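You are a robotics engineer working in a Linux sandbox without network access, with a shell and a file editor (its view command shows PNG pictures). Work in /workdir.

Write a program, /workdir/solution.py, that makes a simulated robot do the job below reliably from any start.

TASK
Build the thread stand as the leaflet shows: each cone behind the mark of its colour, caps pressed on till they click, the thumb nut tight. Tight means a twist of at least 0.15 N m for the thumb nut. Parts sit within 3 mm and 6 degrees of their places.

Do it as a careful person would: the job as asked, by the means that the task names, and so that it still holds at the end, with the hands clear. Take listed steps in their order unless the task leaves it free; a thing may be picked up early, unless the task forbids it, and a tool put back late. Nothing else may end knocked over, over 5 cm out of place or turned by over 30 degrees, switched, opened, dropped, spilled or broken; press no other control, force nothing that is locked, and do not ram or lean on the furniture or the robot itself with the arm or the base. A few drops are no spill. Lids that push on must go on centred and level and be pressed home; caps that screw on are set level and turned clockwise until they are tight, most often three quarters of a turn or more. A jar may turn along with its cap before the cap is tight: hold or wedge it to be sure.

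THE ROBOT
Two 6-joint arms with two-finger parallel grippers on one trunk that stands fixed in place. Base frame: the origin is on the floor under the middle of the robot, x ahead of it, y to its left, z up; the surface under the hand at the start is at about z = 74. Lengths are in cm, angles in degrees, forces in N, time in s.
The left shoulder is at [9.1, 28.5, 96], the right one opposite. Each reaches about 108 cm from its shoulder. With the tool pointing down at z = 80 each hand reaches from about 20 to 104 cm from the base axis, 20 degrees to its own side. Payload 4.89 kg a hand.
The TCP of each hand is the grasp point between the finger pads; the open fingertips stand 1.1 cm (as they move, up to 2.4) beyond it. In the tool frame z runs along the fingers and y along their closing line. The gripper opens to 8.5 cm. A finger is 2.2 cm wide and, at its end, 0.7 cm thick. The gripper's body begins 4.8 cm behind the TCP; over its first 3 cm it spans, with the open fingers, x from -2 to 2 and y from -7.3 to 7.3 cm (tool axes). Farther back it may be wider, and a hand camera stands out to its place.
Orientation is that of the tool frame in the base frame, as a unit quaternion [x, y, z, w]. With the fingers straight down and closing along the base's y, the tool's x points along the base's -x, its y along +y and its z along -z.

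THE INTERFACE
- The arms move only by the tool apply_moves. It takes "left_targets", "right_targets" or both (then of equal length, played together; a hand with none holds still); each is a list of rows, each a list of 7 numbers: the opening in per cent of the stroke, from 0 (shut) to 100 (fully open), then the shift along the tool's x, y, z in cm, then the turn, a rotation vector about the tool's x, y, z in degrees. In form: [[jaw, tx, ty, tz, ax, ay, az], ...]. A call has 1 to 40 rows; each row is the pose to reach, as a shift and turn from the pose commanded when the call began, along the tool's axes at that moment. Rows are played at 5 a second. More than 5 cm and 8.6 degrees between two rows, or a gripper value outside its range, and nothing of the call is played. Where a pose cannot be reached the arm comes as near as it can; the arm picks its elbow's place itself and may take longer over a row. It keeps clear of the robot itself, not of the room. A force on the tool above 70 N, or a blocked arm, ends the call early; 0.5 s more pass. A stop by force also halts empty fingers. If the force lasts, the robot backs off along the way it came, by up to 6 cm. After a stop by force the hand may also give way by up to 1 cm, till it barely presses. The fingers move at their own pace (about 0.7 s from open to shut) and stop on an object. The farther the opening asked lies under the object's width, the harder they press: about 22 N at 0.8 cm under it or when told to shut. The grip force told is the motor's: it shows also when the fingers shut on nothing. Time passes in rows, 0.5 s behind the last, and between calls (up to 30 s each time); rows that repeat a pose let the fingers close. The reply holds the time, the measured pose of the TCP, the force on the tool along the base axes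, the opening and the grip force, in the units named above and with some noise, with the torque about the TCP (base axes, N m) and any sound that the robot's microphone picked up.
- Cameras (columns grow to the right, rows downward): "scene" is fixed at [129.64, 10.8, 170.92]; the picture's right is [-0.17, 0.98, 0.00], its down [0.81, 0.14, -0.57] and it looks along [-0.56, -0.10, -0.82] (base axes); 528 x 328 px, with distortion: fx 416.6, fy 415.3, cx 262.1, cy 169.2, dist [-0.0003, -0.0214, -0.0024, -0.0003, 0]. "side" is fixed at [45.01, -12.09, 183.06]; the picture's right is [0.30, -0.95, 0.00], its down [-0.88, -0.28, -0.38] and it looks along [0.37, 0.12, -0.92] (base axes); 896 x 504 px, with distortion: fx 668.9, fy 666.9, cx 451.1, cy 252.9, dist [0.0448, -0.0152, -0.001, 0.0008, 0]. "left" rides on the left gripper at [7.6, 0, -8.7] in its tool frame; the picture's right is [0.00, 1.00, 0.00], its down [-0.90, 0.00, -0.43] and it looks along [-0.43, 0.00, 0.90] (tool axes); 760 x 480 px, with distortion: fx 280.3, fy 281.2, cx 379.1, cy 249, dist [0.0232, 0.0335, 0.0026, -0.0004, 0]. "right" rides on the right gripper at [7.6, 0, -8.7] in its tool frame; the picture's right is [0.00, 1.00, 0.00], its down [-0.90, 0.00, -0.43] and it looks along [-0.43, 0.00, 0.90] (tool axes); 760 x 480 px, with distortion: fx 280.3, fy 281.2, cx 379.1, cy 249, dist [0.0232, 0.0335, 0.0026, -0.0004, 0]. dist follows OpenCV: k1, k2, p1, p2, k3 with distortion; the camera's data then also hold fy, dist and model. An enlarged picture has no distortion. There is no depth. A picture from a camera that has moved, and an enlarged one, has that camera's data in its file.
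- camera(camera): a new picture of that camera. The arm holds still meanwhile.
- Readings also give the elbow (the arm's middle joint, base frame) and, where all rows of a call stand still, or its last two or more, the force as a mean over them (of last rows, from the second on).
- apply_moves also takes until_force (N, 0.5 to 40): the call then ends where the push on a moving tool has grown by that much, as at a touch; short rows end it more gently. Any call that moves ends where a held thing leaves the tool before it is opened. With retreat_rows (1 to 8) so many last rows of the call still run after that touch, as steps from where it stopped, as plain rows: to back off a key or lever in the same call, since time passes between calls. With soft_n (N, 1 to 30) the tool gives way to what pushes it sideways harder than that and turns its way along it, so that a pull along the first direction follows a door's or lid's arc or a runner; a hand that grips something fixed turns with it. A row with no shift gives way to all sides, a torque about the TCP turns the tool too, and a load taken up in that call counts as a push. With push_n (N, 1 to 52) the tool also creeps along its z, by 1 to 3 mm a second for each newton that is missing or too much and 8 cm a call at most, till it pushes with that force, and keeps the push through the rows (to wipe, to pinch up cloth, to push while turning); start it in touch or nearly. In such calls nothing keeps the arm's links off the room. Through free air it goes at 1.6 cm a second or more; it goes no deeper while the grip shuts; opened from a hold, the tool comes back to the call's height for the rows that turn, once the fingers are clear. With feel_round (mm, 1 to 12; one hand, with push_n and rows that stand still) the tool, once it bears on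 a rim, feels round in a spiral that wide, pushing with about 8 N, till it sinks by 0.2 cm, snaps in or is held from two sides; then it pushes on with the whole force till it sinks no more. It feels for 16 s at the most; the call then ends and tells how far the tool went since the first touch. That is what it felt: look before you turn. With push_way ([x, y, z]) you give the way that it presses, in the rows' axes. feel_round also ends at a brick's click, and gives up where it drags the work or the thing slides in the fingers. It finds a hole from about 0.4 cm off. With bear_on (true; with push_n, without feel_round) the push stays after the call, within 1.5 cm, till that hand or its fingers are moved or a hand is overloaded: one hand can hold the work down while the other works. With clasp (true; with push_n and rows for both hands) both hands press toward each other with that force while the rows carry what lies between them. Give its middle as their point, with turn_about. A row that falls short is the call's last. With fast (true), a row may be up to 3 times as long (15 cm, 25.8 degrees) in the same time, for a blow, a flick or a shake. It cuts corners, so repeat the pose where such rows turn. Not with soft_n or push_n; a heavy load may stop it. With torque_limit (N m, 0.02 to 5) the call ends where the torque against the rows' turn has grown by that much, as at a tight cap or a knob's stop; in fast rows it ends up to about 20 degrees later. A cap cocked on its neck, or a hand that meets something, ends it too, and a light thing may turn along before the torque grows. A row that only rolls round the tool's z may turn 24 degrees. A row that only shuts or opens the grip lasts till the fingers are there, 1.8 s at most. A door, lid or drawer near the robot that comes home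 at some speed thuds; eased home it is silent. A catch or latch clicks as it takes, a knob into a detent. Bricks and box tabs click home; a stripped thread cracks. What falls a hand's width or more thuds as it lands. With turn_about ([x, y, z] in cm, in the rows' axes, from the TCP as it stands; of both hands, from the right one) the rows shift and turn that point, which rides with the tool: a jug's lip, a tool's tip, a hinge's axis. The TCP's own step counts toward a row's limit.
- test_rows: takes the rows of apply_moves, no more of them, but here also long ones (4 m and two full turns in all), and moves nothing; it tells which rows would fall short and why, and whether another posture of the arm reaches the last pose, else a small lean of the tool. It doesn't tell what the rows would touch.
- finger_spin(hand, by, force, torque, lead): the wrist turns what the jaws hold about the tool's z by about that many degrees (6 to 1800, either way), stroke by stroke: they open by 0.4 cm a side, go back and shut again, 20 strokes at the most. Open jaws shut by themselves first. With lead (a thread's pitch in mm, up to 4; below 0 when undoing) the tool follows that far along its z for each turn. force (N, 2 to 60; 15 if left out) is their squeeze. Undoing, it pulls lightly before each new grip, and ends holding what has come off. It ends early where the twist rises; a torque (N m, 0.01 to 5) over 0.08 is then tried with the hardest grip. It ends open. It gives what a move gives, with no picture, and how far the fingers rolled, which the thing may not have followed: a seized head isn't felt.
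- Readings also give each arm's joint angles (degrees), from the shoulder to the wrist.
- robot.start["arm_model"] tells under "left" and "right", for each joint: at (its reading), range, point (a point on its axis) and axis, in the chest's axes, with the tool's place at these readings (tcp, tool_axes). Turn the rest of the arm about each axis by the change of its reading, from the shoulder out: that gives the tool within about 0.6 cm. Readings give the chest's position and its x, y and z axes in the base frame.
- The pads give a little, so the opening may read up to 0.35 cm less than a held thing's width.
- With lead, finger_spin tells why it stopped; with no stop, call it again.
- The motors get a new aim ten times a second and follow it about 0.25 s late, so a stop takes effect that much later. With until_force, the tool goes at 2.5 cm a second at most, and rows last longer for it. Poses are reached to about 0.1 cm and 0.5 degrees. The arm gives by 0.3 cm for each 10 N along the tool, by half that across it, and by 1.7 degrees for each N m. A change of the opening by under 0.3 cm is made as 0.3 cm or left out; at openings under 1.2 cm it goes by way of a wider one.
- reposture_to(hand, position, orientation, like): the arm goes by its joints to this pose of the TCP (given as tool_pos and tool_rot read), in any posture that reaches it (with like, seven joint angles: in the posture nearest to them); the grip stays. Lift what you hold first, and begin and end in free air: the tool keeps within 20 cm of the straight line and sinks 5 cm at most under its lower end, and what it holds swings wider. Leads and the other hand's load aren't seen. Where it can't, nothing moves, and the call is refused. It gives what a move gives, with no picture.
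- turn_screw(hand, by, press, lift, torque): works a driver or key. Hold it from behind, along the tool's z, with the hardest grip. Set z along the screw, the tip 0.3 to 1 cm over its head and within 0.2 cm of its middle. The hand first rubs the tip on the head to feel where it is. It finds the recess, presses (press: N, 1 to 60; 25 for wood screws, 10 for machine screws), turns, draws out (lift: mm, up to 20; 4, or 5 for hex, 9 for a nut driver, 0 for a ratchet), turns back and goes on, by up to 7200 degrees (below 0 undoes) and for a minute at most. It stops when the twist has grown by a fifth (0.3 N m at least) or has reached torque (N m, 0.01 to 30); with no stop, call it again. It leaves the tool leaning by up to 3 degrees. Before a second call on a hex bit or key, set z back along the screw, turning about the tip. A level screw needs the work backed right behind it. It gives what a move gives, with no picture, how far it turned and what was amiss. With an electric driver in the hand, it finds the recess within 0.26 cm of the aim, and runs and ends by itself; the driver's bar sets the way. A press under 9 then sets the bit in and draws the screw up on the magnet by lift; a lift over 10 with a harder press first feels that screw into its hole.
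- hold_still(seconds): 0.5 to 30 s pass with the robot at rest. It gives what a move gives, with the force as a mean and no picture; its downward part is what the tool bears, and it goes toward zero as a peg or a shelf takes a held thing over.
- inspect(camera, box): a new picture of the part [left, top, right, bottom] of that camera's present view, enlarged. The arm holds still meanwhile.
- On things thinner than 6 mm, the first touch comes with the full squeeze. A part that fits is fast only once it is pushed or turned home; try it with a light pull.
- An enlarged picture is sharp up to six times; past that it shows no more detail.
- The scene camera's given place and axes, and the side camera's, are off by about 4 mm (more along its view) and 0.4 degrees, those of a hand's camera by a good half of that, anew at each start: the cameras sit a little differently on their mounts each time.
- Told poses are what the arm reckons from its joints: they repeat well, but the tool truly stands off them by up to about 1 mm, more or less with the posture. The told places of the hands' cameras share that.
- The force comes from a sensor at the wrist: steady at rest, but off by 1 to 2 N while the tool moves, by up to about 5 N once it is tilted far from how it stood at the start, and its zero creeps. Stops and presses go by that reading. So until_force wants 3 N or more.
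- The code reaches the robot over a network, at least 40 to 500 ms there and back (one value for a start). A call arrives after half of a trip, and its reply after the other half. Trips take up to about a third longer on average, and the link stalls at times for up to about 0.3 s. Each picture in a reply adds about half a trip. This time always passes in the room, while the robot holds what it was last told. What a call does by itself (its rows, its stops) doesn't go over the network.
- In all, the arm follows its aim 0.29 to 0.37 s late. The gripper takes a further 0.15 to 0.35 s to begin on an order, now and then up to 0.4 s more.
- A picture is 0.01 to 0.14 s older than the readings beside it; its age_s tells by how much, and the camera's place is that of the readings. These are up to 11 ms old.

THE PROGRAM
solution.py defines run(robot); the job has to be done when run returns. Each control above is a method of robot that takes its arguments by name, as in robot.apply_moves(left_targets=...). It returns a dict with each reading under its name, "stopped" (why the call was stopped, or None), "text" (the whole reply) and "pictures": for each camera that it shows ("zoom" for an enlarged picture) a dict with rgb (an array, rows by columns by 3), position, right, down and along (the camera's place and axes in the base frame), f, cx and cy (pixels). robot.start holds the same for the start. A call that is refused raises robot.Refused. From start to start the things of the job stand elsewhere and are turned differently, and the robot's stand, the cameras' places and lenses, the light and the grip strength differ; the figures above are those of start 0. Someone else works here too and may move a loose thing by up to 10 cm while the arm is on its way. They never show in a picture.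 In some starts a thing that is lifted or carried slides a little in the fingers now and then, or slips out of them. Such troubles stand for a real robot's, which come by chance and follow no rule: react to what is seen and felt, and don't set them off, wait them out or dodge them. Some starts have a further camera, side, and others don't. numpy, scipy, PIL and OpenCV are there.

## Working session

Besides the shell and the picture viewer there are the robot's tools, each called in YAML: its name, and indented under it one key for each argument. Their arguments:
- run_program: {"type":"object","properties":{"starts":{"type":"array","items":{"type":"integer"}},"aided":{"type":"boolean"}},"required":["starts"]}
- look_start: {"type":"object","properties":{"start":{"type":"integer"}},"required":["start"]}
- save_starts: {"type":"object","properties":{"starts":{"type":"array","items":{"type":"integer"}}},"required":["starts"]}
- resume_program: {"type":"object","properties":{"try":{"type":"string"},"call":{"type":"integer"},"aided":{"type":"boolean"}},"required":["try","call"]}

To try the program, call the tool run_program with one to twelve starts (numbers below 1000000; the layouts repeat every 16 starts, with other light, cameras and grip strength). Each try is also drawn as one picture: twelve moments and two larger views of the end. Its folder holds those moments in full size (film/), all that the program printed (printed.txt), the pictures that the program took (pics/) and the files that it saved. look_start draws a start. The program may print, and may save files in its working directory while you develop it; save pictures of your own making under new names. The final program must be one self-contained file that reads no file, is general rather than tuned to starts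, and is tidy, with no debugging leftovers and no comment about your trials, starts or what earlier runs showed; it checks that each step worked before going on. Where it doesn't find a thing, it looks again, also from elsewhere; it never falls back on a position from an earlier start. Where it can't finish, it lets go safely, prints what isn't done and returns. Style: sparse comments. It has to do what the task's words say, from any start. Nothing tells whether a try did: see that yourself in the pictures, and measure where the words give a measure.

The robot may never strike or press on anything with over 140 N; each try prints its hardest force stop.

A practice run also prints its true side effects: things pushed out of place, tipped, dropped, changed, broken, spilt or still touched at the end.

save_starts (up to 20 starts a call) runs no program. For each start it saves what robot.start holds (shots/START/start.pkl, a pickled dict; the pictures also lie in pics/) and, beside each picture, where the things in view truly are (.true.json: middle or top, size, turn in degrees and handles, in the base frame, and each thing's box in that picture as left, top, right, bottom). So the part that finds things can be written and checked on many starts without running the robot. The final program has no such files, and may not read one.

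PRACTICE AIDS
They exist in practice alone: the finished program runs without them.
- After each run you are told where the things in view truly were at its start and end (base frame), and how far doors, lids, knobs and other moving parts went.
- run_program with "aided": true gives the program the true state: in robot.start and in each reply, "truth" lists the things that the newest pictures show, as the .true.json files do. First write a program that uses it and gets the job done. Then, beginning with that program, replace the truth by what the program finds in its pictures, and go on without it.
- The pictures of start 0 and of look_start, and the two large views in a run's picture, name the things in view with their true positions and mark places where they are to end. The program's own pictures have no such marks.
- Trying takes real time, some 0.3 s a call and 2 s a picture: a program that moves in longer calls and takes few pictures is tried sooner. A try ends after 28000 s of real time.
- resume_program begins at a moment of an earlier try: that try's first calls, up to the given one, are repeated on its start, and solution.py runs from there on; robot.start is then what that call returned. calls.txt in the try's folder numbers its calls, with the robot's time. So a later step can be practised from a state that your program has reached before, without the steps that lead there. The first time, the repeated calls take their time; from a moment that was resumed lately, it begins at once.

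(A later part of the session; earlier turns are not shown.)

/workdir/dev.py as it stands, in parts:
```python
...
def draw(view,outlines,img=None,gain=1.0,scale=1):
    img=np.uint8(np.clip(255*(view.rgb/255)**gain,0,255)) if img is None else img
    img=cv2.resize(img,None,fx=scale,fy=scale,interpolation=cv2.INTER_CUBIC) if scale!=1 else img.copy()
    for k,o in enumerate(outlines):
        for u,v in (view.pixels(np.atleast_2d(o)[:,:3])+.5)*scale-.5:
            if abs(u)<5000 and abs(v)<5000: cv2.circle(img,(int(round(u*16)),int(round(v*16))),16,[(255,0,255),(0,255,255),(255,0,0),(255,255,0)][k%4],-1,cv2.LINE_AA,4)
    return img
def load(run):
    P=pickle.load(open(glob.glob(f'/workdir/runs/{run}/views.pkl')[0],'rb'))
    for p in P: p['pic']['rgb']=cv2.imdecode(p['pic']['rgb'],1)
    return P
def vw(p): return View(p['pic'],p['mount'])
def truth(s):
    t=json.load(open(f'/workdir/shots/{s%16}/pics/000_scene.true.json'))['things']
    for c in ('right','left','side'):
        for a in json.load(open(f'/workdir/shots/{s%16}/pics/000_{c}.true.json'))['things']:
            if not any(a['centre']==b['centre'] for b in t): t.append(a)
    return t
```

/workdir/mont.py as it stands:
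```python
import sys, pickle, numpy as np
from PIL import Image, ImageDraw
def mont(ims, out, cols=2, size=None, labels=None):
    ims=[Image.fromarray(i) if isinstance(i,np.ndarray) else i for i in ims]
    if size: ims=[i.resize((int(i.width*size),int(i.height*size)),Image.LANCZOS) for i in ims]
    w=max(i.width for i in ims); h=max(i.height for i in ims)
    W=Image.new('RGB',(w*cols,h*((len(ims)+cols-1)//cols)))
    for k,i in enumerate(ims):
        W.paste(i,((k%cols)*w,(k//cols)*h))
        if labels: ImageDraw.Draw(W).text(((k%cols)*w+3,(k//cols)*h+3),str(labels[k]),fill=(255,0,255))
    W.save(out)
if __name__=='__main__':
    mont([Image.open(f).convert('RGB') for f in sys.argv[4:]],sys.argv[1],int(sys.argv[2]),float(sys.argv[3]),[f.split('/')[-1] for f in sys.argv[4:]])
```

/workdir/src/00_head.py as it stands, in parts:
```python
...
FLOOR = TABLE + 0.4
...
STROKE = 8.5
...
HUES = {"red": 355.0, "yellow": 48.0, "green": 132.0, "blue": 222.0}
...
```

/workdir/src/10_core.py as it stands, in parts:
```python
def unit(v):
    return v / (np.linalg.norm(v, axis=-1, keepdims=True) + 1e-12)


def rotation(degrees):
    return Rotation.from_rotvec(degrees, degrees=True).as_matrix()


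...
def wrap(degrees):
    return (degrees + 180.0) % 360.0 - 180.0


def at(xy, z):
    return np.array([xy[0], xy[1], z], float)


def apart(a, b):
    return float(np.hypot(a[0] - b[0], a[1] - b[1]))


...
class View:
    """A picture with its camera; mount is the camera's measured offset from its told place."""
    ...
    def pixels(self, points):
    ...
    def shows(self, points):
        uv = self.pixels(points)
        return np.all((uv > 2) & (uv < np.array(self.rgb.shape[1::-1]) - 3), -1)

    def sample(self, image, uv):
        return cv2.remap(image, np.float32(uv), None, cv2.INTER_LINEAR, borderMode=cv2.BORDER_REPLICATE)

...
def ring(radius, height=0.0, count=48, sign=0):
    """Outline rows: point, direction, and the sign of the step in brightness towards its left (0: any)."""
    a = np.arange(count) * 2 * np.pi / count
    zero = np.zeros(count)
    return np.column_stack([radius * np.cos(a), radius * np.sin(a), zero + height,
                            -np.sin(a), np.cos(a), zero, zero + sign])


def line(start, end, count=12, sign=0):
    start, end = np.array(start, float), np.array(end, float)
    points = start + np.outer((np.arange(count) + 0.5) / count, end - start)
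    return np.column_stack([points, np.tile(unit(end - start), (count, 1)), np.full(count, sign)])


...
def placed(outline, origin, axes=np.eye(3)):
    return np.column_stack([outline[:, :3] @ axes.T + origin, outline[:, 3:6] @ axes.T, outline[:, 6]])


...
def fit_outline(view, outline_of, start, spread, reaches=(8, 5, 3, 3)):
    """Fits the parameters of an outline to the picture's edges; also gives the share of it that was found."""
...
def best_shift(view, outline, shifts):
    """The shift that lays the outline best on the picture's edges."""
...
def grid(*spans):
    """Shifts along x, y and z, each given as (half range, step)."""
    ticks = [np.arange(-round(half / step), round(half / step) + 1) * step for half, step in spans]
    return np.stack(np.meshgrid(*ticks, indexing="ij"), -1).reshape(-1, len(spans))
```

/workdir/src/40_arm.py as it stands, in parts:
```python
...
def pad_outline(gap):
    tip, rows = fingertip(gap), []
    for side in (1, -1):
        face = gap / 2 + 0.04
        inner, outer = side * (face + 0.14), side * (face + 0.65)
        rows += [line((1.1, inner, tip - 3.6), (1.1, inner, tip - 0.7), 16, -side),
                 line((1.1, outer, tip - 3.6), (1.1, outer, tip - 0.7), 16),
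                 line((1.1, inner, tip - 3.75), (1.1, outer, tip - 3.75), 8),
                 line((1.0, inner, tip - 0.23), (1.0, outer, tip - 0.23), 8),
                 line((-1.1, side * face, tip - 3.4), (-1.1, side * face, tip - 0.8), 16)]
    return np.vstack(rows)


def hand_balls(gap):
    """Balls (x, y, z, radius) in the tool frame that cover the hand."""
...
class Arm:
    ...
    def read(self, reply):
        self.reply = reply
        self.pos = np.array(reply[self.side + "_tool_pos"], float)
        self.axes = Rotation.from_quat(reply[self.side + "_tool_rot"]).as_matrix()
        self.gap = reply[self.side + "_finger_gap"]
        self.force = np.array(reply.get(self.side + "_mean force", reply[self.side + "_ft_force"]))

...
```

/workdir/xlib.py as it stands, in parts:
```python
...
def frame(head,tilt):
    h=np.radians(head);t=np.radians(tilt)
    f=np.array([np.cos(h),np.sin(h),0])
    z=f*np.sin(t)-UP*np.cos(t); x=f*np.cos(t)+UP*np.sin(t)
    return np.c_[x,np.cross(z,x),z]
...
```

View /workdir/v/a.png

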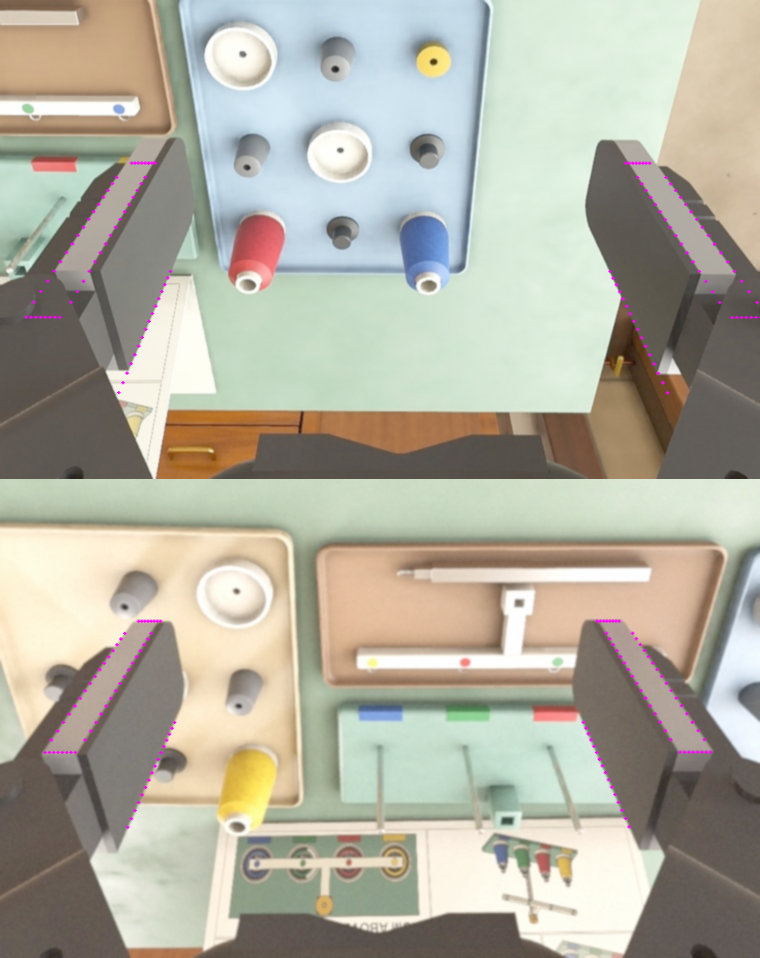

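```bash
cd /workdir && python3 - <<'E'
import re
s=open('src/40_arm.py').read()
old=s[s.index("        rows += [line((1.1, inner, tip - 3.6)"):s.index("    return np.vstack(rows)\n\n\ndef hand_balls")]
new='''        rows += [line((1.1, inner, tip - 3.6), (1.1, inner, tip - 0.7), 16, -side),
                 line((1.1, outer, tip - 3.6), (1.1, outer, tip - 1.5), 12, side),
                 line((1.1, inner, tip - 3.75), (1.1, outer, tip - 3.75), 16, side),
                 line((1.0, inner, tip - 0.23), (1.0, outer, tip - 0.23), 12),
                 line((0.5, side * face, tip), (-0.5, side * face, tip), 8),
                 line((-1.1, side * face, tip - 3.4), (-1.1, side * face, tip - 0.8), 16)]
'''
s=s.replace(old,new)
open('src/40_arm.py','w').write(s)
E
cat > t4.py <<'E'
from dev import *
ims=[]
for st in (1,2,3,5,8,13):
  P=load(f'004_start{st}')
  for p in P[:2]:
    view=View(p['pic']); pads=pad_outline(STROKE)
    shift = best_shift(view, placed(pads, p['pos'], p['axes']), grid(*[(0.9, 0.06)] * 3))
    x, found = fit_outline(view, lambda x: placed(pads, p['pos'] + x[:3], rotation(x[3:]) @ p['axes']),np.r_[shift, 0, 0, 0], [0.3] * 3 + [0.15] * 3, (6, 4, 3, 2))
    print(st,shift,x,round(found,2))
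    im=draw(view,[placed(pads, p['pos'] + x[:3], rotation(x[3:]) @ p['axes'])],gain=0.6,scale=2)
    ims.append(im[240:820,:460])
mont(ims[:6],'v/a.png',3)
E
python3 t4.py
```

```text
1 [-0.06  0.18  0.12] [-0.082  0.213  0.087  0.12   0.023 -0.115] 0.9
1 [ 0.06 -0.06  0.  ] [ 0.063 -0.047 -0.016 -0.124 -0.014  0.091] 0.76
2 [-0.24 -0.3   0.24] [-0.225 -0.327  0.272 -0.149  0.003  0.113] 0.76
2 [ 0.18 -0.12 -0.24] [ 0.189 -0.154 -0.257 -0.115 -0.     0.097] 0.85
3 [ 0.3   0.   -0.06] [ 0.317  0.022 -0.065 -0.015  0.008  0.024] 0.82
3 [-0.18  0.06  0.3 ] [-0.188  0.043  0.342 -0.073  0.029  0.057] 0.84
5 [-0.24  0.06  0.24] [-0.229  0.076  0.222  0.013  0.011 -0.   ] 0.79
5 [-0.06  0.06  0.18] [-0.084  0.073  0.21   0.045  0.02  -0.044] 0.88
8 [-0.12  0.06  0.06] [-0.121  0.047  0.073 -0.046  0.006  0.052] 0.77
8 [ 0.   -0.18  0.24] [ 0.038 -0.189  0.176  0.009  0.037 -0.023] 0.86
13 [ 0.12 -0.06  0.18] [ 0.118 -0.035  0.173 -0.046  0.022  0.033] 0.94
13 [ 0.18  0.   -0.3 ] [ 0.184 -0.011 -0.325 -0.076  0.013  0.044] 0.82
```

View /workdir/v/a.png

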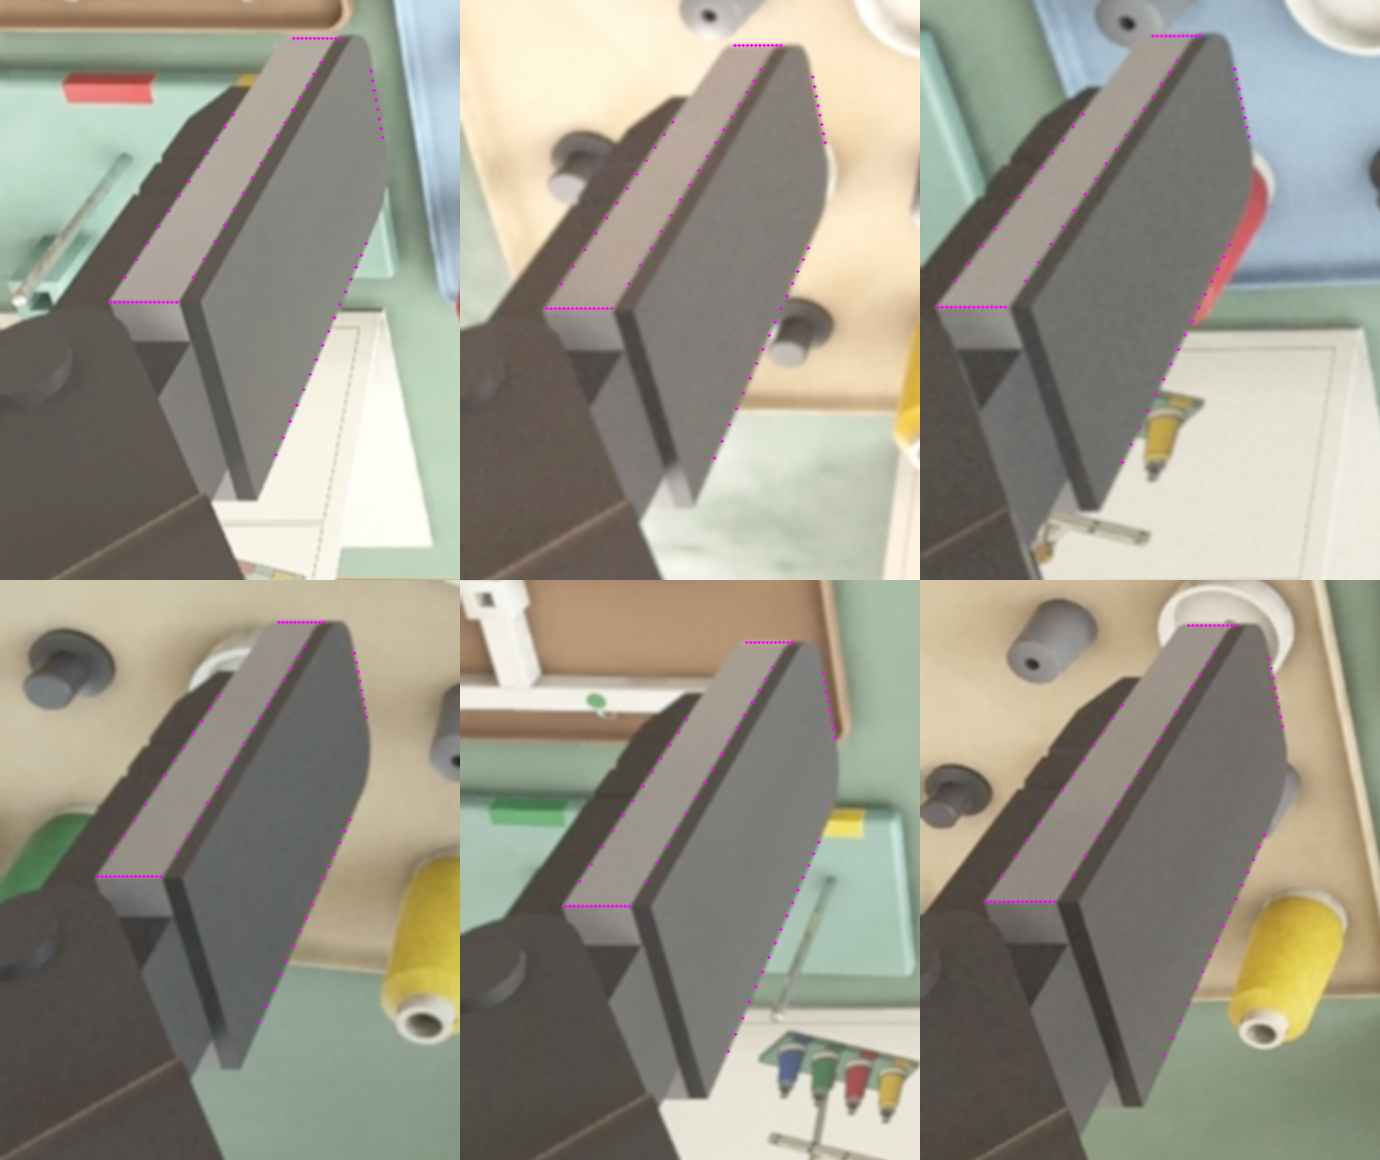

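```bash
cd /workdir && cat > src/20_parts.py <<'E'
# ---------------------------------------------------------------- round parts

class Shape:
    """A turned part: its outer profile and further visible rings, as (radius, height), and how it is gripped."""

    def __init__(self, profile, rings, marks, grip_height, width, opening):
        self.profile = np.array(profile)
        self.rings, self.marks = rings, marks
        self.radius, self.height = self.profile.max(0)
        self.grip_height, self.width, self.opening = grip_height, width, opening

    def radius_at(self, height):
        return np.interp(height, self.profile[:, 1], self.profile[:, 0], left=0.0, right=0.0)

    def outline(self, origin, axes, eye):
        """The edges that can be seen from an eye, in the part's own frame."""
        eye = (eye - origin) @ axes
        rows = [ring(radius, height, int(16 + 20 * radius)) for radius, height in self.rings]
        for (r0, h0), (r1, h1) in zip(self.profile, self.profile[1:]):
            cosine = (r0 + (r1 - r0) * (eye[2] - h0) / (h1 - h0)) / (np.hypot(*eye[:2]) + 1e-9)
            if h1 - h0 > 1.0 and abs(cosine) < 0.9:
                for a in np.arctan2(eye[1], eye[0]) + np.arccos(cosine) * np.array([1, -1]):
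                    rows.append(line(*[(r * np.cos(a), r * np.sin(a), h) for r, h in ((r0, h0), (r1, h1))], int(4 * (h1 - h0))))
        rows = np.vstack(rows)
        rays = rows[:, None, :3] + np.geomspace(0.15, 8.0, 16)[:, None] * unit(eye - rows[:, :3])[:, None]
        hidden = np.any(np.hypot(rays[..., 0], rays[..., 1]) < self.radius_at(rays[..., 2]) - 0.005, 1)
        bore = (rows[:, 2] > 0) & (np.hypot(rows[:, 0], rows[:, 1]) < self.radius_at(rows[:, 2]) - 1.0)
        return rows[~hidden | bore]


SHAPES = {
    "cup": Shape([(2.87, 0.0), (2.87, 1.4)], [(2.87, 0.0), (2.87, 1.4), (2.58, 1.4), (0.33, 0.3)],
                 [(2.87, 1.4), (2.58, 1.4), (0.33, 0.3)], 0.25, 5.7, 6.9),
    "holder": Shape([(1.5, 0.0), (1.17, 3.0)], [(1.5, 0.0), (1.17, 3.0), (0.33, 3.0)],
                    [(1.5, 0.0), (1.17, 3.0), (0.33, 3.0)], 1.4, 2.6, 4.2),
    "cone": Shape([(2.38, 0.0), (1.97, 6.0), (1.07, 6.01), (1.07, 7.0)], [(2.38, 0.0), (1.97, 6.0), (1.07, 7.0), (0.73, 7.0)],
                  [(1.97, 6.0), (1.07, 7.0), (0.73, 7.0)], 3.6, 4.2, 5.8),
    "cap": Shape([(1.6, 0.0), (1.6, 0.25), (0.9, 0.5), (0.9, 1.85), (0.8, 2.0)], [(1.6, 0.25), (0.82, 2.0)],
                 [(1.6, 0.25), (0.82, 2.0)], 0.65, 1.8, 3.4),
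    "nut": Shape([(1.4, 0.0), (1.4, 1.2)], [(1.4, 0.0), (1.4, 1.2), (0.33, 1.2)],
                 [(1.4, 1.2), (0.33, 1.2)], 0.25, 2.8, 4.2),
}


class Part:
    def __init__(self, kind, origin, axes=np.eye(3), colour=None):
        self.kind, self.origin, self.axes, self.colour = kind, origin, axes, colour


def hue_and_saturation(rgb):
    hue, saturation, _ = cv2.cvtColor(np.float32(rgb).reshape(1, 1, 3) / 255, cv2.COLOR_RGB2HSV)[0, 0]
    return hue, saturation


def colour_name(rgb):
    hue, saturation = hue_and_saturation(rgb)
    name = min(HUES, key=lambda name: abs(wrap(hue - HUES[name])))
    return name if saturation > 0.25 else None


def ring_votes(view, cells, radius, height, pitch):
    """For each cell, how well a ring about it at this height lies on the picture's edges, from -1 to 1."""
    points = np.dstack([cells, np.full(cells.shape[:2], height)])
    flat = view.sample(view.log, view.pixels(points))
    gx, gy = (cv2.Sobel(flat, cv2.CV_32F, *order) / 8 for order in ((0, 1), (1, 0)))
    xx, yy, xy = (gx * gx).mean(2), (gy * gy).mean(2), (gx * gy).mean(2)
    strength = np.sqrt(xx + yy) + 1e-6
    weight = view.shows(points) / (strength * (strength + 0.02))
    x, y = np.moveaxis(np.mgrid[-32:33, -32:33] * pitch, 0, 0)
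    band = np.exp(-0.5 * ((np.hypot(x, y) - radius) / (0.7 * pitch)) ** 2)
    angle = 2 * np.arctan2(y, x)
    return sum(cv2.filter2D(np.float32(field * weight), -1, np.float32(wave(angle) * band / band.sum()))
               for field, wave in ((xx - yy, np.cos), (2 * xy, np.sin)))


def fit_part(view, kind, origin, spread=(0.3, 0.3, 0.1), reaches=(5, 3, 2)):
    outline = SHAPES[kind].outline(origin, np.eye(3), view.eye)
    return fit_outline(view, lambda x: placed(outline, x), origin, spread, reaches)
E
cat > t5.py <<'E'
from dev import *
def cands(view,low,high,pitch=0.1):
    cells=np.stack(np.meshgrid(*[np.arange(a,b,pitch) for a,b in zip(low,high)],indexing='ij'),-1)
    out=[]
    for kind,sh in SHAPES.items():
        V=[ring_votes(view,cells,r,FLOOR+h,pitch) for r,h in sh.marks]
        votes=np.mean(V,0)
        pk=(votes==cv2.dilate(votes,np.ones((21,21))))&(votes>0.25)
        for i,j in zip(*np.nonzero(pk)): out.append((kind,cells[i,j],votes[i,j],[v[i,j] for v in V]))
    return out
for st in (1,5):
  P=load(f'004_start{st}'); T=truth(st)
  for k in (3,5):
    view=vw(P[k]); t0=time.time()
    C=cands(view,(62,0) if k==3 else (62,-60),(100,50) if k==3 else (100,-15))
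    print(st,k,time.time()-t0)
    for kind,xy,v,V in sorted(C,key=lambda c:-c[2]):
        x,f=fit_part(view,kind,at(xy,FLOOR))
        t=min(T,key=lambda t:apart(t['centre'],xy)); d=apart(t['centre'],xy)
        print('  ',kind,x,round(float(v),2),np.round(V,2),round(f,2),(t['name'],np.round(x[:2]-t['centre'][:2],2)) if d<3 else '')
E
python3 t5.py
```

```text
1 3 0.6118795871734619
   nut [71.633 32.116 74.394] 0.88 [0.87 0.89] 0.6 
   cup [81.272 24.08  74.396] 0.84 [0.86 0.75 0.92] 0.86 ('cone cup', array([ 0.27, -0.42]))
   cone [90.912 16.084 74.391] 0.82 [0.8  0.78 0.9 ] 0.72 ('red overlocker cone', array([ 0.31, -0.52]))
   cone [90.982 32.002 74.393] 0.82 [0.71 0.84 0.92] 0.83 ('blue overlocker cone', array([ 0.38, -0.4 ]))
   cup [71.579 16.198 74.378] 0.81 [0.79 0.73 0.91] 0.76 ('cone cup', array([ 0.18, -0.4 ]))
   cap [90.889 24.059 74.409] 0.76 [0.81 0.71] 0.74 
   cap [81.318 32.041 74.404] 0.73 [0.79 0.66] 0.84 ('cone cap', array([ 0.32, -0.36]))
   holder [81.235 16.187 74.395] 0.71 [0.58 0.66 0.9 ] 0.91 ('cone holder', array([ 0.23, -0.41]))
   holder [71.835 31.879 74.405] 0.71 [0.39 0.83 0.92] 0.45 
   holder [71.643 24.162 74.402] 0.7 [0.57 0.62 0.9 ] 0.84 ('cone holder', array([ 0.24, -0.34]))
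   nut [81.501 15.511 74.401] 0.69 [0.46 0.93] 0.46 ('cone holder', array([ 0.5 , -1.09]))
   nut [71.225 23.911 74.401] 0.68 [0.45 0.91] 0.48 ('cone holder', array([-0.18, -0.59]))
   nut [93.609 14.092 74.404] 0.67 [0.72 0.62] 0.32 
   cap [71.451 32.479 74.402] 0.59 [0.74 0.45] 0.29 
   nut [71.762 16.547 74.396] 0.59 [0.3  0.88] 0.24 ('cone cup', array([ 0.36, -0.05]))
   nut [81.234 24.156 74.401] 0.58 [0.27 0.89] 0.2 ('cone cup', array([ 0.23, -0.34]))
   cap [93.626 33.095 74.398] 0.52 [0.18 0.86] 0.55 
   nut [93.638 32.934 74.395] 0.51 [0.65 0.37] 0.38 
   cup [81.618 15.239 74.403] 0.49 [0.28 0.25 0.94] 0.27 ('cone holder', array([ 0.62, -1.36]))
   cap [81.745 15.72  74.401] 0.48 [0.47 0.49] 0.36 ('cone holder', array([ 0.75, -0.88]))
   cone [72.937 30.749 74.396] 0.48 [0.4  0.55 0.48] 0.18 
   holder [81.27  31.493 74.397] 0.47 [0.55 0.61 0.24] 0.54 ('cone cap', array([ 0.27, -0.91]))
   nut [76.424  5.074 74.41 ] 0.46 [0.12 0.8 ] 0.29 
   holder [92.581 14.883 74.397] 0.45 [-0.05  0.76  0.64] 0.36 ('red overlocker cone', array([ 1.98, -1.72]))
   cup [71.486 32.363 74.401] 0.45 [0.21 0.22 0.92] 0.13 
   holder [80.949 24.344 74.4  ] 0.45 [0.28 0.2  0.86] 0.15 ('cone cup', array([-0.05, -0.16]))
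   cap [93.504 14.213 74.403] 0.45 [0.02 0.88] 0.43 
   cone [88.702 24.413 74.405] 0.44 [0.22 0.47 0.61] 0.2 
   nut [81.163 31.668 74.4  ] 0.43 [0.61 0.26] 0.5 ('cone cap', array([ 0.16, -0.73]))
   cone [80.296 30.21  74.396] 0.43 [0.33 0.53 0.43] 0.1 ('cone cap', array([-0.7 , -2.19]))
   cap [71.639 23.917 74.402] 0.43 [0.49 0.37] 0.39 ('cone holder', array([ 0.24, -0.58]))
   holder [71.97  16.919 74.402] 0.43 [0.19 0.23 0.87] 0.21 ('cone cup', array([0.57, 0.32]))
   cup [71.174 24.003 74.4  ] 0.43 [0.14 0.22 0.92] 0.12 ('cone holder', array([-0.23, -0.5 ]))
   cone [80.391 17.174 74.4  ] 0.41 [0.4  0.46 0.37] 0.15 ('cone holder', array([-0.61,  0.57]))
   cone [72.58  17.7   74.405] 0.4 [0.66 0.34 0.2 ] 0.32 ('cone cup', array([1.18, 1.1 ]))
   holder [93.152 32.883 74.403] 0.4 [0.11 0.83 0.25] 0.46 ('blue overlocker cone', array([2.55, 0.48]))
   cone [80.908 24.456 74.401] 0.39 [0.63 0.32 0.23] 0.43 ('cone cup', array([-0.09, -0.04]))
   cone [72.315 24.371 74.397] 0.38 [0.31 0.59 0.24] 0.21 ('cone holder', array([ 0.91, -0.13]))
   nut [90.929 23.576 74.4  ] 0.38 [0.57 0.18] 0.34 
   cup [76.501  4.701 74.398] 0.35 [0.17 0.13 0.74] 0.25 
   cap [76.38   5.071 74.413] 0.35 [0.31 0.39] 0.35 
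   holder [90.069 23.878 74.392] 0.34 [0.19 0.65 0.18] 0.35 
   cup [77.5    5.019 74.394] 0.33 [0.08 0.16 0.75] 0.29 
   holder [76.55   6.463 74.395] 0.32 [0.07 0.07 0.82] 0.25 
   cap [71.314 15.49  74.404] 0.32 [0.43 0.21] 0.14 ('cone cup', array([-0.09, -1.11]))
   cone [76.71   9.816 74.398] 0.31 [0.33 0.36 0.25] 0.22 
   cup [91.01  15.809 74.404] 0.3 [0.37 0.5  0.04] 0.25 ('red overlocker cone', array([ 0.41, -0.79]))
   cup [80.234 32.803 74.406] 0.29 [0.3  0.23 0.35] 0.23 ('cone cap', array([-0.77,  0.4 ]))
   cap [81.621 24.078 74.402] 0.28 [0.36 0.21] 0.04 ('cone cup', array([ 0.62, -0.42]))
   cap [67.539 13.058 74.401] 0.28 [0.37 0.19] 0.33 
   cup [93.697 13.859 74.386] 0.28 [0.11 0.14 0.59] 0.23 
   holder [94.237 13.582 74.385] 0.28 [ 0.78 -0.07  0.12] 0.38 
   cap [76.332  6.986 74.396] 0.27 [0.11 0.43] 0.31 
   cup [90.773 31.312 74.403] 0.27 [0.34 0.41 0.06] 0.28 ('blue overlocker cone', array([ 0.17, -1.09]))
   cap [90.598 31.088 74.401] 0.27 [0.39 0.14] 0.3 ('blue overlocker cone', array([-0.  , -1.31]))
   cap [90.724 16.614 74.403] 0.26 [0.38 0.15] 0.4 ('red overlocker cone', array([0.12, 0.01]))
   cap [67.974 33.646 74.402] 0.26 [0.34 0.18] 0.21 
   nut [80.138  9.915 74.398] 0.25 [0.25 0.25] 0.29 
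1 5 0.5718491077423096
   cup [ 79.119 -36.771  74.409] 0.81 [0.84 0.73 0.86] 0.78 ('cone cup', array([0.02, 0.03]))
   cone [ 88.521 -44.935  74.385] 0.78 [0.67 0.79 0.89] 0.72 ('green overlocker cone', array([0.12, 0.07]))
   cup [ 69.734 -28.492  74.397] 0.78 [0.8  0.67 0.88] 0.61 ('cone cup', array([0.03, 0.11]))
   cone [ 88.987 -29.118  74.407] 0.76 [0.56 0.83 0.9 ] 0.74 ('yellow overlocker cone', array([0.09, 0.08]))
   nut [ 69.017 -36.367  74.401] 0.69 [0.46 0.92] 0.38 ('cone holder', array([-0.48,  0.13]))
   cap [ 88.722 -37.04   74.399] 0.69 [0.84 0.53] 0.82 
   cap [ 78.882 -44.597  74.399] 0.68 [0.84 0.53] 0.63 
   holder [ 79.407 -28.826  74.394] 0.68 [0.66 0.49 0.89] 0.71 ('cone holder', array([0.11, 0.07]))
   nut [ 90.738 -46.106  74.404] 0.65 [0.71 0.6 ] 0.28 ('green overlocker cone', array([ 2.34, -1.11]))
   holder [ 69.589 -36.443  74.401] 0.63 [0.47 0.6  0.83] 0.69 ('cone holder', array([0.09, 0.06]))
   nut [ 79.545 -28.11   74.402] 0.62 [0.33 0.91] 0.35 ('cone holder', array([0.24, 0.79]))
   nut [ 78.965 -36.759  74.399] 0.59 [0.3  0.89] 0.15 ('cone cup', array([-0.13,  0.04]))
   nut [ 70.085 -28.758  74.399] 0.59 [0.31 0.86] 0.2 ('cone cup', array([ 0.39, -0.16]))
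   cap [ 90.619 -46.047  74.398] 0.55 [0.21 0.9 ] 0.38 ('green overlocker cone', array([ 2.22, -1.05]))
   nut [ 91.069 -27.214  74.392] 0.55 [0.58 0.51] 0.2 
   holder [ 78.95  -44.723  74.406] 0.49 [0.84 0.5  0.13] 0.35 
   nut [ 76.278 -17.603  74.4  ] 0.48 [0.18 0.78] 0.4 
   holder [ 78.903 -36.79   74.4  ] 0.48 [0.37 0.22 0.85] 0.1 ('cone cup', array([-0.2 ,  0.01]))
   cap [ 79.503 -28.846  74.402] 0.48 [0.62 0.33] 0.38 ('cone holder', array([0.2 , 0.05]))
   cap [ 91.226 -27.278  74.394] 0.47 [0.05 0.9 ] 0.39 
   cone [ 78.568 -43.685  74.403] 0.46 [0.25 0.59 0.54] 0.21 
   nut [ 78.839 -44.342  74.4  ] 0.46 [0.8  0.12] 0.48 
   cap [ 69.02  -36.597  74.4  ] 0.45 [0.47 0.42] 0.37 ('cone holder', array([-0.48, -0.1 ]))
   holder [ 70.347 -29.525  74.395] 0.44 [0.28 0.22 0.81] 0.12 ('cone cup', array([ 0.65, -0.93]))
   holder [ 89.857 -45.591  74.395] 0.44 [-0.09  0.76  0.64] 0.43 ('green overlocker cone', array([ 1.46, -0.59]))
   cup [ 79.622 -27.847  74.405] 0.43 [0.17 0.23 0.89] 0.16 ('cone holder', array([0.32, 1.05]))
   cone [ 79.074 -37.52   74.399] 0.43 [0.67 0.35 0.25] 0.28 ('cone cup', array([-0.03, -0.72]))
   cone [ 96.452 -30.488  74.407] 0.41 [0.21 0.57 0.47] 0.26 
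   nut [ 88.522 -36.97   74.4  ] 0.41 [0.64 0.18] 0.46 
   cup [ 68.763 -36.163  74.402] 0.4 [0.12 0.16 0.92] 0.11 ('cone holder', array([-0.74,  0.34]))
   cone [ 70.774 -30.664  74.4  ] 0.4 [0.68 0.32 0.21] 0.19 ('cone cup', array([ 1.07, -2.06]))
   holder [ 92.443 -26.328  74.406] 0.4 [0.61 0.02 0.57] 0.28 
   cone [ 86.841 -37.257  74.402] 0.4 [0.34 0.34 0.52] 0.15 
   holder [ 88.684 -36.999  74.401] 0.39 [0.7  0.3  0.18] 0.39 
   cone [ 70.475 -37.103  74.401] 0.39 [0.32 0.45 0.41] 0.18 ('cone holder', array([ 0.98, -0.6 ]))
   cup [ 76.346 -16.948  74.403] 0.38 [0.12 0.23 0.78] 0.25 
   holder [ 90.453 -27.925  74.403] 0.37 [-0.05  0.65  0.51] 0.41 ('yellow overlocker cone', array([1.55, 1.27]))
   holder [ 76.394 -18.828  74.397] 0.37 [0.12 0.19 0.8 ] 0.31 
   holder [ 99.466 -29.031  74.401] 0.37 [0.1  0.43 0.57] 0.52 
   cap [ 92.858 -25.975  74.405] 0.36 [0.37 0.35] 0.41 
   cup [ 88.873 -29.683  74.405] 0.35 [0.39 0.45 0.2 ] 0.23 ('yellow overlocker cone', array([-0.03, -0.48]))
   cup [ 90.904 -46.262  74.395] 0.35 [0.28 0.17 0.59] 0.35 ('green overlocker cone', array([ 2.5 , -1.26]))
   cap [ 79.659 -37.12   74.399] 0.33 [0.41 0.25] 0.24 ('cone cup', array([ 0.56, -0.32]))
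   cap [ 69.097 -28.509  74.4  ] 0.32 [0.44 0.21] 0.13 ('cone cup', array([-0.6 ,  0.09]))
   cone [ 79.374 -30.387  74.399] 0.32 [0.28 0.22 0.46] 0.15 ('cone holder', array([ 0.07, -1.49]))
   cap [ 77.61  -21.452  74.398] 0.31 [0.35 0.28] 0.29 
   cup [ 88.921 -45.433  74.4  ] 0.31 [0.48 0.27 0.18] 0.23 ('green overlocker cone', array([ 0.52, -0.43]))
   cup [ 91.563 -27.188  74.395] 0.31 [0.24 0.22 0.46] 0.37 
   nut [ 77.958 -20.898  74.394] 0.3 [0.34 0.27] 0.25 
   cap [ 76.269 -17.762  74.41 ] 0.3 [0.27 0.33] 0.39 
   cone [ 76.482 -21.916  74.396] 0.29 [0.11 0.24 0.52] 0.32 
   cup [ 99.249 -29.601  74.407] 0.29 [0.24 0.24 0.4 ] 0.27 
   cup [ 79.856 -43.972  74.399] 0.28 [0.16 0.25 0.44] 0.14 
   cup [ 99.185 -23.198  74.406] 0.27 [0.21 0.16 0.45] 0.3 
   cup [ 99.28  -28.137  74.406] 0.27 [0.24 0.16 0.41] 0.32 
   nut [ 93.42  -25.698  74.402] 0.27 [-0.07  0.6 ] 0.23 
   cap [ 88.553 -29.407  74.405] 0.27 [0.43 0.11] 0.45 ('yellow overlocker cone', array([-0.35, -0.21]))
   holder [ 99.59  -24.576  74.403] 0.26 [0.04 0.12 0.64] 0.35 
   cap [ 99.567 -29.113  74.392] 0.26 [0.2  0.33] 0.38 
   nut [ 88.45  -29.988  74.398] 0.26 [0.31 0.21] 0.45 ('yellow overlocker cone', array([-0.45, -0.79]))
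   cup [ 98.921 -15.605  74.402] 0.26 [0.15 0.24 0.39] 0.14 
   nut [ 98.507 -29.948  74.402] 0.26 [0.09 0.43] 0.33 
   cone [ 77.692 -24.044  74.394] 0.26 [0.2  0.3  0.28] 0.25 
   nut [ 99.97  -19.45   74.406] 0.26 [0.28 0.24] 0.38 
   nut [ 69.979 -16.791  74.399] 0.26 [0.18 0.33] 0.34 
   nut [ 99.912 -15.395  74.408] 0.26 [0.29 0.22] 0.24 
   holder [ 79.14  -30.216  74.403] 0.25 [0.19 0.4  0.17] 0.3 ('cone holder', array([-0.16, -1.32]))
5 3 0.5883355140686035
   nut [71.028 42.249 74.398] 0.89 [0.85 0.93] 0.53 
   cone [87.818 23.668 74.392] 0.86 [0.78 0.88 0.92] 0.71 ('red overlocker cone', array([0.02, 0.17]))
   cup [68.808 26.417 74.402] 0.85 [0.87 0.78 0.89] 0.63 ('cone cup', array([0.01, 0.12]))
   cup [79.438 32.832 74.394] 0.84 [0.86 0.79 0.87] 0.64 ('cone cup', array([0.04, 0.13]))
   cap [88.92  31.492 74.403] 0.74 [0.87 0.62] 0.8 
   cap [80.579 40.686 74.403] 0.72 [0.75 0.68] 0.84 ('cone cap', array([-0.02,  0.19]))
   nut [78.287 24.872 74.399] 0.71 [0.5  0.93] 0.51 ('cone holder', array([-0.01, -0.03]))
   nut [89.984 23.093 74.404] 0.71 [0.73 0.69] 0.29 ('red overlocker cone', array([ 2.18, -0.41]))
   holder [78.341 25.076 74.402] 0.69 [0.61 0.58 0.89] 0.64 ('cone holder', array([0.04, 0.18]))
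   holder [69.935 34.255 74.386] 0.66 [0.54 0.56 0.88] 0.82 ('cone holder', array([0.03, 0.15]))
   nut [69.451 34.892 74.403] 0.6 [0.32 0.89] 0.45 ('cone holder', array([-0.45,  0.79]))
   holder [71.163 41.458 74.408] 0.59 [0.28 0.6  0.9 ] 0.34 
   nut [79.299 32.653 74.398] 0.59 [0.29 0.89] 0.22 ('cone cup', array([-0.1 , -0.05]))
   nut [69.094 26.509 74.398] 0.57 [0.27 0.87] 0.18 ('cone cup', array([0.29, 0.21]))
   cap [89.923 23.196 74.396] 0.56 [0.19 0.94] 0.52 ('red overlocker cone', array([ 2.12, -0.3 ]))
   holder [89.084 23.305 74.394] 0.54 [0.12 0.76 0.73] 0.41 ('red overlocker cone', array([ 1.28, -0.19]))
   cone [90.109 39.323 74.401] 0.52 [0.46 0.5  0.59] 0.53 ('blue overlocker cone', array([0.01, 0.22]))
   cap [78.241 24.695 74.398] 0.48 [0.61 0.36] 0.41 ('cone holder', array([-0.06, -0.21]))
   cap [70.031 34.272 74.4  ] 0.46 [0.51 0.4 ] 0.36 ('cone holder', array([0.13, 0.17]))
   nut [80.369 39.984 74.409] 0.45 [0.49 0.41] 0.36 ('cone cap', array([-0.23, -0.52]))
   holder [79.247 32.235 74.397] 0.44 [0.3  0.18 0.84] 0.3 ('cone cup', array([-0.15, -0.46]))
   nut [76.172 11.869 74.408] 0.43 [0.04 0.81] 0.47 
   nut [76.173  4.037 74.406] 0.43 [0.05 0.8 ] 0.31 
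   holder [69.611 26.399 74.396] 0.42 [0.23 0.2  0.84] 0.24 ('cone cup', array([0.81, 0.1 ]))
   cap [70.927 42.516 74.402] 0.42 [0.56 0.29] 0.43 
   nut [92.82  41.749 74.398] 0.42 [0.44 0.4 ] 0.32 
   cone [79.271 31.41  74.398] 0.41 [0.7  0.3  0.23] 0.28 ('cone cup', array([-0.13, -1.29]))
   cone [79.721 37.091 74.402] 0.41 [0.15 0.52 0.56] 0.15 
   cup [70.763 42.772 74.407] 0.41 [0.18 0.17 0.87] 0.2 
   cone [72.148 38.913 74.398] 0.39 [0.4  0.38 0.4 ] 0.17 
   cone [70.257 25.963 74.401] 0.39 [0.71 0.36 0.11] 0.27 ('cone cup', array([ 1.46, -0.34]))
   cup [88.237 23.427 74.401] 0.38 [0.49 0.46 0.2 ] 0.3 ('red overlocker cone', array([ 0.44, -0.07]))
   cone [86.58  29.903 74.398] 0.37 [0.3  0.54 0.28] 0.2 
   cup [90.185 22.933 74.401] 0.37 [0.25 0.19 0.67] 0.34 ('red overlocker cone', array([ 2.38, -0.57]))
   nut [88.481 30.828 74.401] 0.37 [0.5  0.24] 0.33 
   holder [88.399 31.033 74.399] 0.37 [0.28 0.62 0.2 ] 0.32 
   cup [78.474 25.054 74.401] 0.36 [0.08 0.09 0.91] 0.23 ('cone holder', array([0.17, 0.15]))
   cap [70.245 32.786 74.4  ] 0.35 [0.33 0.38] 0.39 ('cone holder', array([ 0.35, -1.31]))
   nut [70.371 33.406 74.404] 0.35 [0.43 0.26] 0.39 ('cone holder', array([ 0.47, -0.69]))
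   cone [78.084 24.596 74.397] 0.35 [0.38 0.53 0.13] 0.38 ('cone holder', array([-0.22, -0.3 ]))
   holder [80.61  39.796 74.398] 0.34 [0.41 0.44 0.18] 0.33 ('cone cap', array([ 0.01, -0.7 ]))
   nut [70.109  0.24  74.396] 0.34 [0.14 0.54] 0.38 ('square mast', array([ 2.51, -0.16]))
   cone [71.498 32.103 74.403] 0.34 [0.25 0.46 0.3 ] 0.24 ('cone holder', array([ 1.6, -2. ]))
   cap [92.528 41.355 74.398] 0.33 [0.16 0.49] 0.41 
   cup [69.256 35.06  74.402] 0.32 [ 0.05 -0.    0.92] 0.26 ('cone holder', array([-0.64,  0.96]))
   cap [79.941 32.555 74.401] 0.32 [0.42 0.23] 0.26 ('cone cup', array([ 0.54, -0.15]))
   holder [76.291  5.385 74.4  ] 0.32 [0.08 0.01 0.87] 0.32 
   holder [70.784 42.905 74.391] 0.32 [0.78 0.01 0.16] 0.33 
   holder [70.658 32.963 74.406] 0.31 [0.29 0.42 0.24] 0.38 ('cone holder', array([ 0.76, -1.14]))
   cap [68.317 25.901 74.399] 0.3 [0.41 0.19] 0.32 ('cone cup', array([-0.48, -0.4 ]))
   holder [91.987 40.829 74.402] 0.29 [0.01 0.44 0.42] 0.38 ('blue overlocker cone', array([1.89, 1.73]))
   cup [76.269 11.431 74.403] 0.29 [0.02 0.03 0.81] 0.33 
   cup [76.174  3.467 74.399] 0.28 [-0.02  0.02  0.84] 0.29 
   nut [77.714 14.779 74.404] 0.28 [0.36 0.2 ] 0.48 
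   nut [67.335 10.186 74.405] 0.28 [0.06 0.49] 0.43 
   cap [66.719 33.89  74.403] 0.28 [0.31 0.24] 0.21 
   cup [69.134 33.443 74.398] 0.28 [0.26 0.36 0.21] 0.33 ('cone holder', array([-0.77, -0.66]))
   cup [68.122 13.837 74.399] 0.27 [0.34 0.34 0.14] 0.35 
   cap [78.125 14.583 74.407] 0.27 [0.3  0.24] 0.43 
   cup [79.224 40.78  74.4  ] 0.27 [0.23 0.23 0.35] 0.17 ('cone cap', array([-1.38,  0.28]))
   cup [90.354 39.209 74.408] 0.27 [0.28 0.36 0.16] 0.29 ('blue overlocker cone', array([0.25, 0.11]))
   nut [87.42  24.457 74.402] 0.26 [0.29 0.24] 0.55 ('red overlocker cone', array([-0.38,  0.96]))
   cone [87.86  36.095 74.402] 0.26 [0.4  0.19 0.2 ] 0.33 
   cap [67.82  44.4   74.409] 0.26 [0.3  0.22] 0.18 
   cup [89.827 37.791 74.398] 0.26 [0.22 0.32 0.24] 0.31 ('blue overlocker cone', array([-0.27, -1.31]))
   cap [76.142 11.788 74.404] 0.26 [0.15 0.36] 0.34 
   holder [67.821 45.14  74.401] 0.25 [ 0.28 -0.05  0.53] 0.28 
   cup [81.807 40.22  74.401] 0.25 [0.23 0.19 0.34] 0.18 ('cone cap', array([ 1.21, -0.28]))
   nut [87.315  2.54  74.405] 0.25 [-0.07  0.57] 0.27 
   cone [73.673  7.291 74.407] 0.25 [0.41 0.24 0.1 ] 0.27 
5 5 0.5674314498901367
   cup [ 79.327 -33.025  74.409] 0.86 [0.87 0.83 0.89] 0.74 ('cone cup', array([0.13, 0.07]))
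   cone [ 88.629 -41.309  74.388] 0.84 [0.71 0.9  0.92] 0.58 ('green overlocker cone', array([ 0.13, -0.01]))
   cone [ 89.245 -25.49   74.398] 0.81 [0.68 0.84 0.92] 0.6 ('yellow overlocker cone', array([0.15, 0.11]))
   cap [ 88.895 -33.411  74.4  ] 0.71 [0.89 0.52] 0.74 
   holder [ 79.625 -25.145  74.392] 0.67 [0.56 0.57 0.89] 0.62 ('cone holder', array([0.13, 0.06]))
   holder [ 69.728 -32.635  74.396] 0.67 [0.58 0.55 0.88] 0.67 ('cone holder', array([0.13, 0.06]))
   nut [ 70.24  -25.268  74.393] 0.64 [0.38 0.9 ] 0.36 ('cone cup', array([ 0.34, -0.47]))
   nut [ 79.858 -24.201  74.404] 0.64 [0.37 0.91] 0.39 ('cone holder', array([0.36, 1.  ]))
   nut [ 69.423 -32.406  74.393] 0.64 [0.37 0.9 ] 0.49 ('cone holder', array([-0.18,  0.29]))
   cap [ 79.007 -40.918  74.393] 0.63 [0.88 0.38] 0.7 
   cup [ 70.01  -24.765  74.4  ] 0.62 [0.51 0.45 0.91] 0.46 ('cone cup', array([0.11, 0.03]))
   nut [ 79.297 -33.303  74.398] 0.62 [0.37 0.87] 0.24 ('cone cup', array([ 0.1, -0.2]))
   cap [ 90.802 -41.786  74.397] 0.61 [0.29 0.94] 0.42 ('green overlocker cone', array([ 2.3 , -0.49]))
   nut [ 91.077 -41.871  74.407] 0.57 [0.79 0.35] 0.32 ('green overlocker cone', array([ 2.58, -0.57]))
   nut [ 91.769 -23.063  74.393] 0.56 [0.69 0.42] 0.36 
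   cap [ 91.54  -22.972  74.397] 0.53 [0.14 0.92] 0.59 
   holder [ 79.017 -33.477  74.4  ] 0.52 [0.44 0.29 0.83] 0.19 ('cone cup', array([-0.18, -0.38]))
   cap [ 79.55  -25.074  74.401] 0.5 [0.65 0.34] 0.43 ('cone holder', array([0.05, 0.13]))
   cone [ 79.023 -34.44   74.403] 0.48 [0.71 0.46 0.27] 0.3 ('cone cup', array([-0.18, -1.34]))
   cap [ 69.611 -32.708  74.403] 0.48 [0.56 0.4 ] 0.36 ('cone holder', array([ 0.01, -0.01]))
   holder [ 79.063 -41.031  74.403] 0.47 [ 0.87  0.54 -0.02] 0.57 
   nut [ 88.739 -33.517  74.398] 0.46 [0.71 0.22] 0.44 
   nut [ 78.892 -40.796  74.4  ] 0.46 [0.83 0.09] 0.47 
   cone [ 78.694 -40.536  74.4  ] 0.45 [0.23 0.7  0.41] 0.2 
   holder [ 70.49  -25.754  74.405] 0.44 [0.19 0.3  0.84] 0.32 ('cone cup', array([ 0.59, -0.95]))
   holder [ 89.973 -41.617  74.392] 0.43 [0.08 0.8  0.42] 0.44 ('green overlocker cone', array([ 1.47, -0.32]))
   cone [ 86.968 -34.259  74.405] 0.42 [0.22 0.6  0.45] 0.2 
   cone [ 70.931 -27.874  74.403] 0.41 [0.53 0.45 0.26] 0.29 
   cap [ 69.746 -25.345  74.402] 0.4 [0.55 0.25] 0.27 ('cone cup', array([-0.15, -0.55]))
   cup [ 68.974 -32.003  74.402] 0.39 [0.12 0.15 0.9 ] 0.23 ('cone holder', array([-0.63,  0.7 ]))
   holder [ 88.87  -33.452  74.4  ] 0.38 [0.76 0.21 0.18] 0.54 
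   holder [ 90.906 -23.856  74.398] 0.38 [-0.07  0.74  0.47] 0.45 ('yellow overlocker cone', array([1.81, 1.74]))
   cap [ 79.834 -33.3    74.401] 0.38 [0.5  0.25] 0.24 ('cone cup', array([ 0.63, -0.2 ]))
   cup [ 89.109 -41.165  74.4  ] 0.36 [0.45 0.37 0.27] 0.27 ('green overlocker cone', array([0.61, 0.14]))
   cone [ 70.62  -33.392  74.398] 0.35 [0.27 0.5  0.28] 0.28 ('cone holder', array([ 1.02, -0.69]))
   cap [ 79.55  -26.677  74.4  ] 0.35 [0.26 0.43] 0.32 ('cone holder', array([ 0.05, -1.48]))
   cone [ 76.291 -18.575  74.392] 0.35 [0.19 0.36 0.49] 0.28 
   cone [ 96.918 -20.991  74.393] 0.34 [0.06 0.47 0.48] 0.34 
   cup [ 79.727 -23.849  74.403] 0.34 [ 0.14 -0.    0.89] 0.2 ('cone holder', array([0.23, 1.35]))
   cone [ 79.087 -28.504  74.404] 0.34 [0.07 0.49 0.46] 0.2 
   cup [ 91.083 -42.2    74.402] 0.33 [0.3  0.25 0.43] 0.35 ('green overlocker cone', array([ 2.58, -0.9 ]))
   cone [ 79.256 -26.894  74.403] 0.31 [0.24 0.47 0.23] 0.29 ('cone holder', array([-0.24, -1.69]))
   nut [ 79.567 -25.877  74.404] 0.31 [0.54 0.08] 0.46 ('cone holder', array([ 0.07, -0.68]))
   cup [ 89.287 -26.037  74.409] 0.29 [0.35 0.38 0.14] 0.32 ('yellow overlocker cone', array([ 0.19, -0.44]))
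   nut [ 99.036 -18.564  74.397] 0.27 [0.19 0.36] 0.32 
   cup [ 99.887 -18.936  74.405] 0.27 [0.26 0.24 0.32] 0.23 
   cup [ 90.928 -23.923  74.407] 0.27 [0.29 0.29 0.22] 0.39 ('yellow overlocker cone', array([1.83, 1.68]))
   holder [ 79.436 -26.562  74.403] 0.26 [0.2  0.54 0.05] 0.36 ('cone holder', array([-0.06, -1.36]))
   cup [ 87.126 -15.072  74.4  ] 0.26 [0.34 0.36 0.07] 0.16 
   cup [ 91.021 -43.584  74.407] 0.26 [0.29 0.28 0.2 ] 0.31 
   cone [ 86.007 -56.98   74.399] 0.26 [0.05 0.36 0.35] 0.26 
   cap [ 86.351 -15.176  74.393] 0.25 [0.38 0.13] 0.17 
   cup [ 79.552 -42.15   74.401] 0.25 [0.19 0.23 0.34] 0.29 
```

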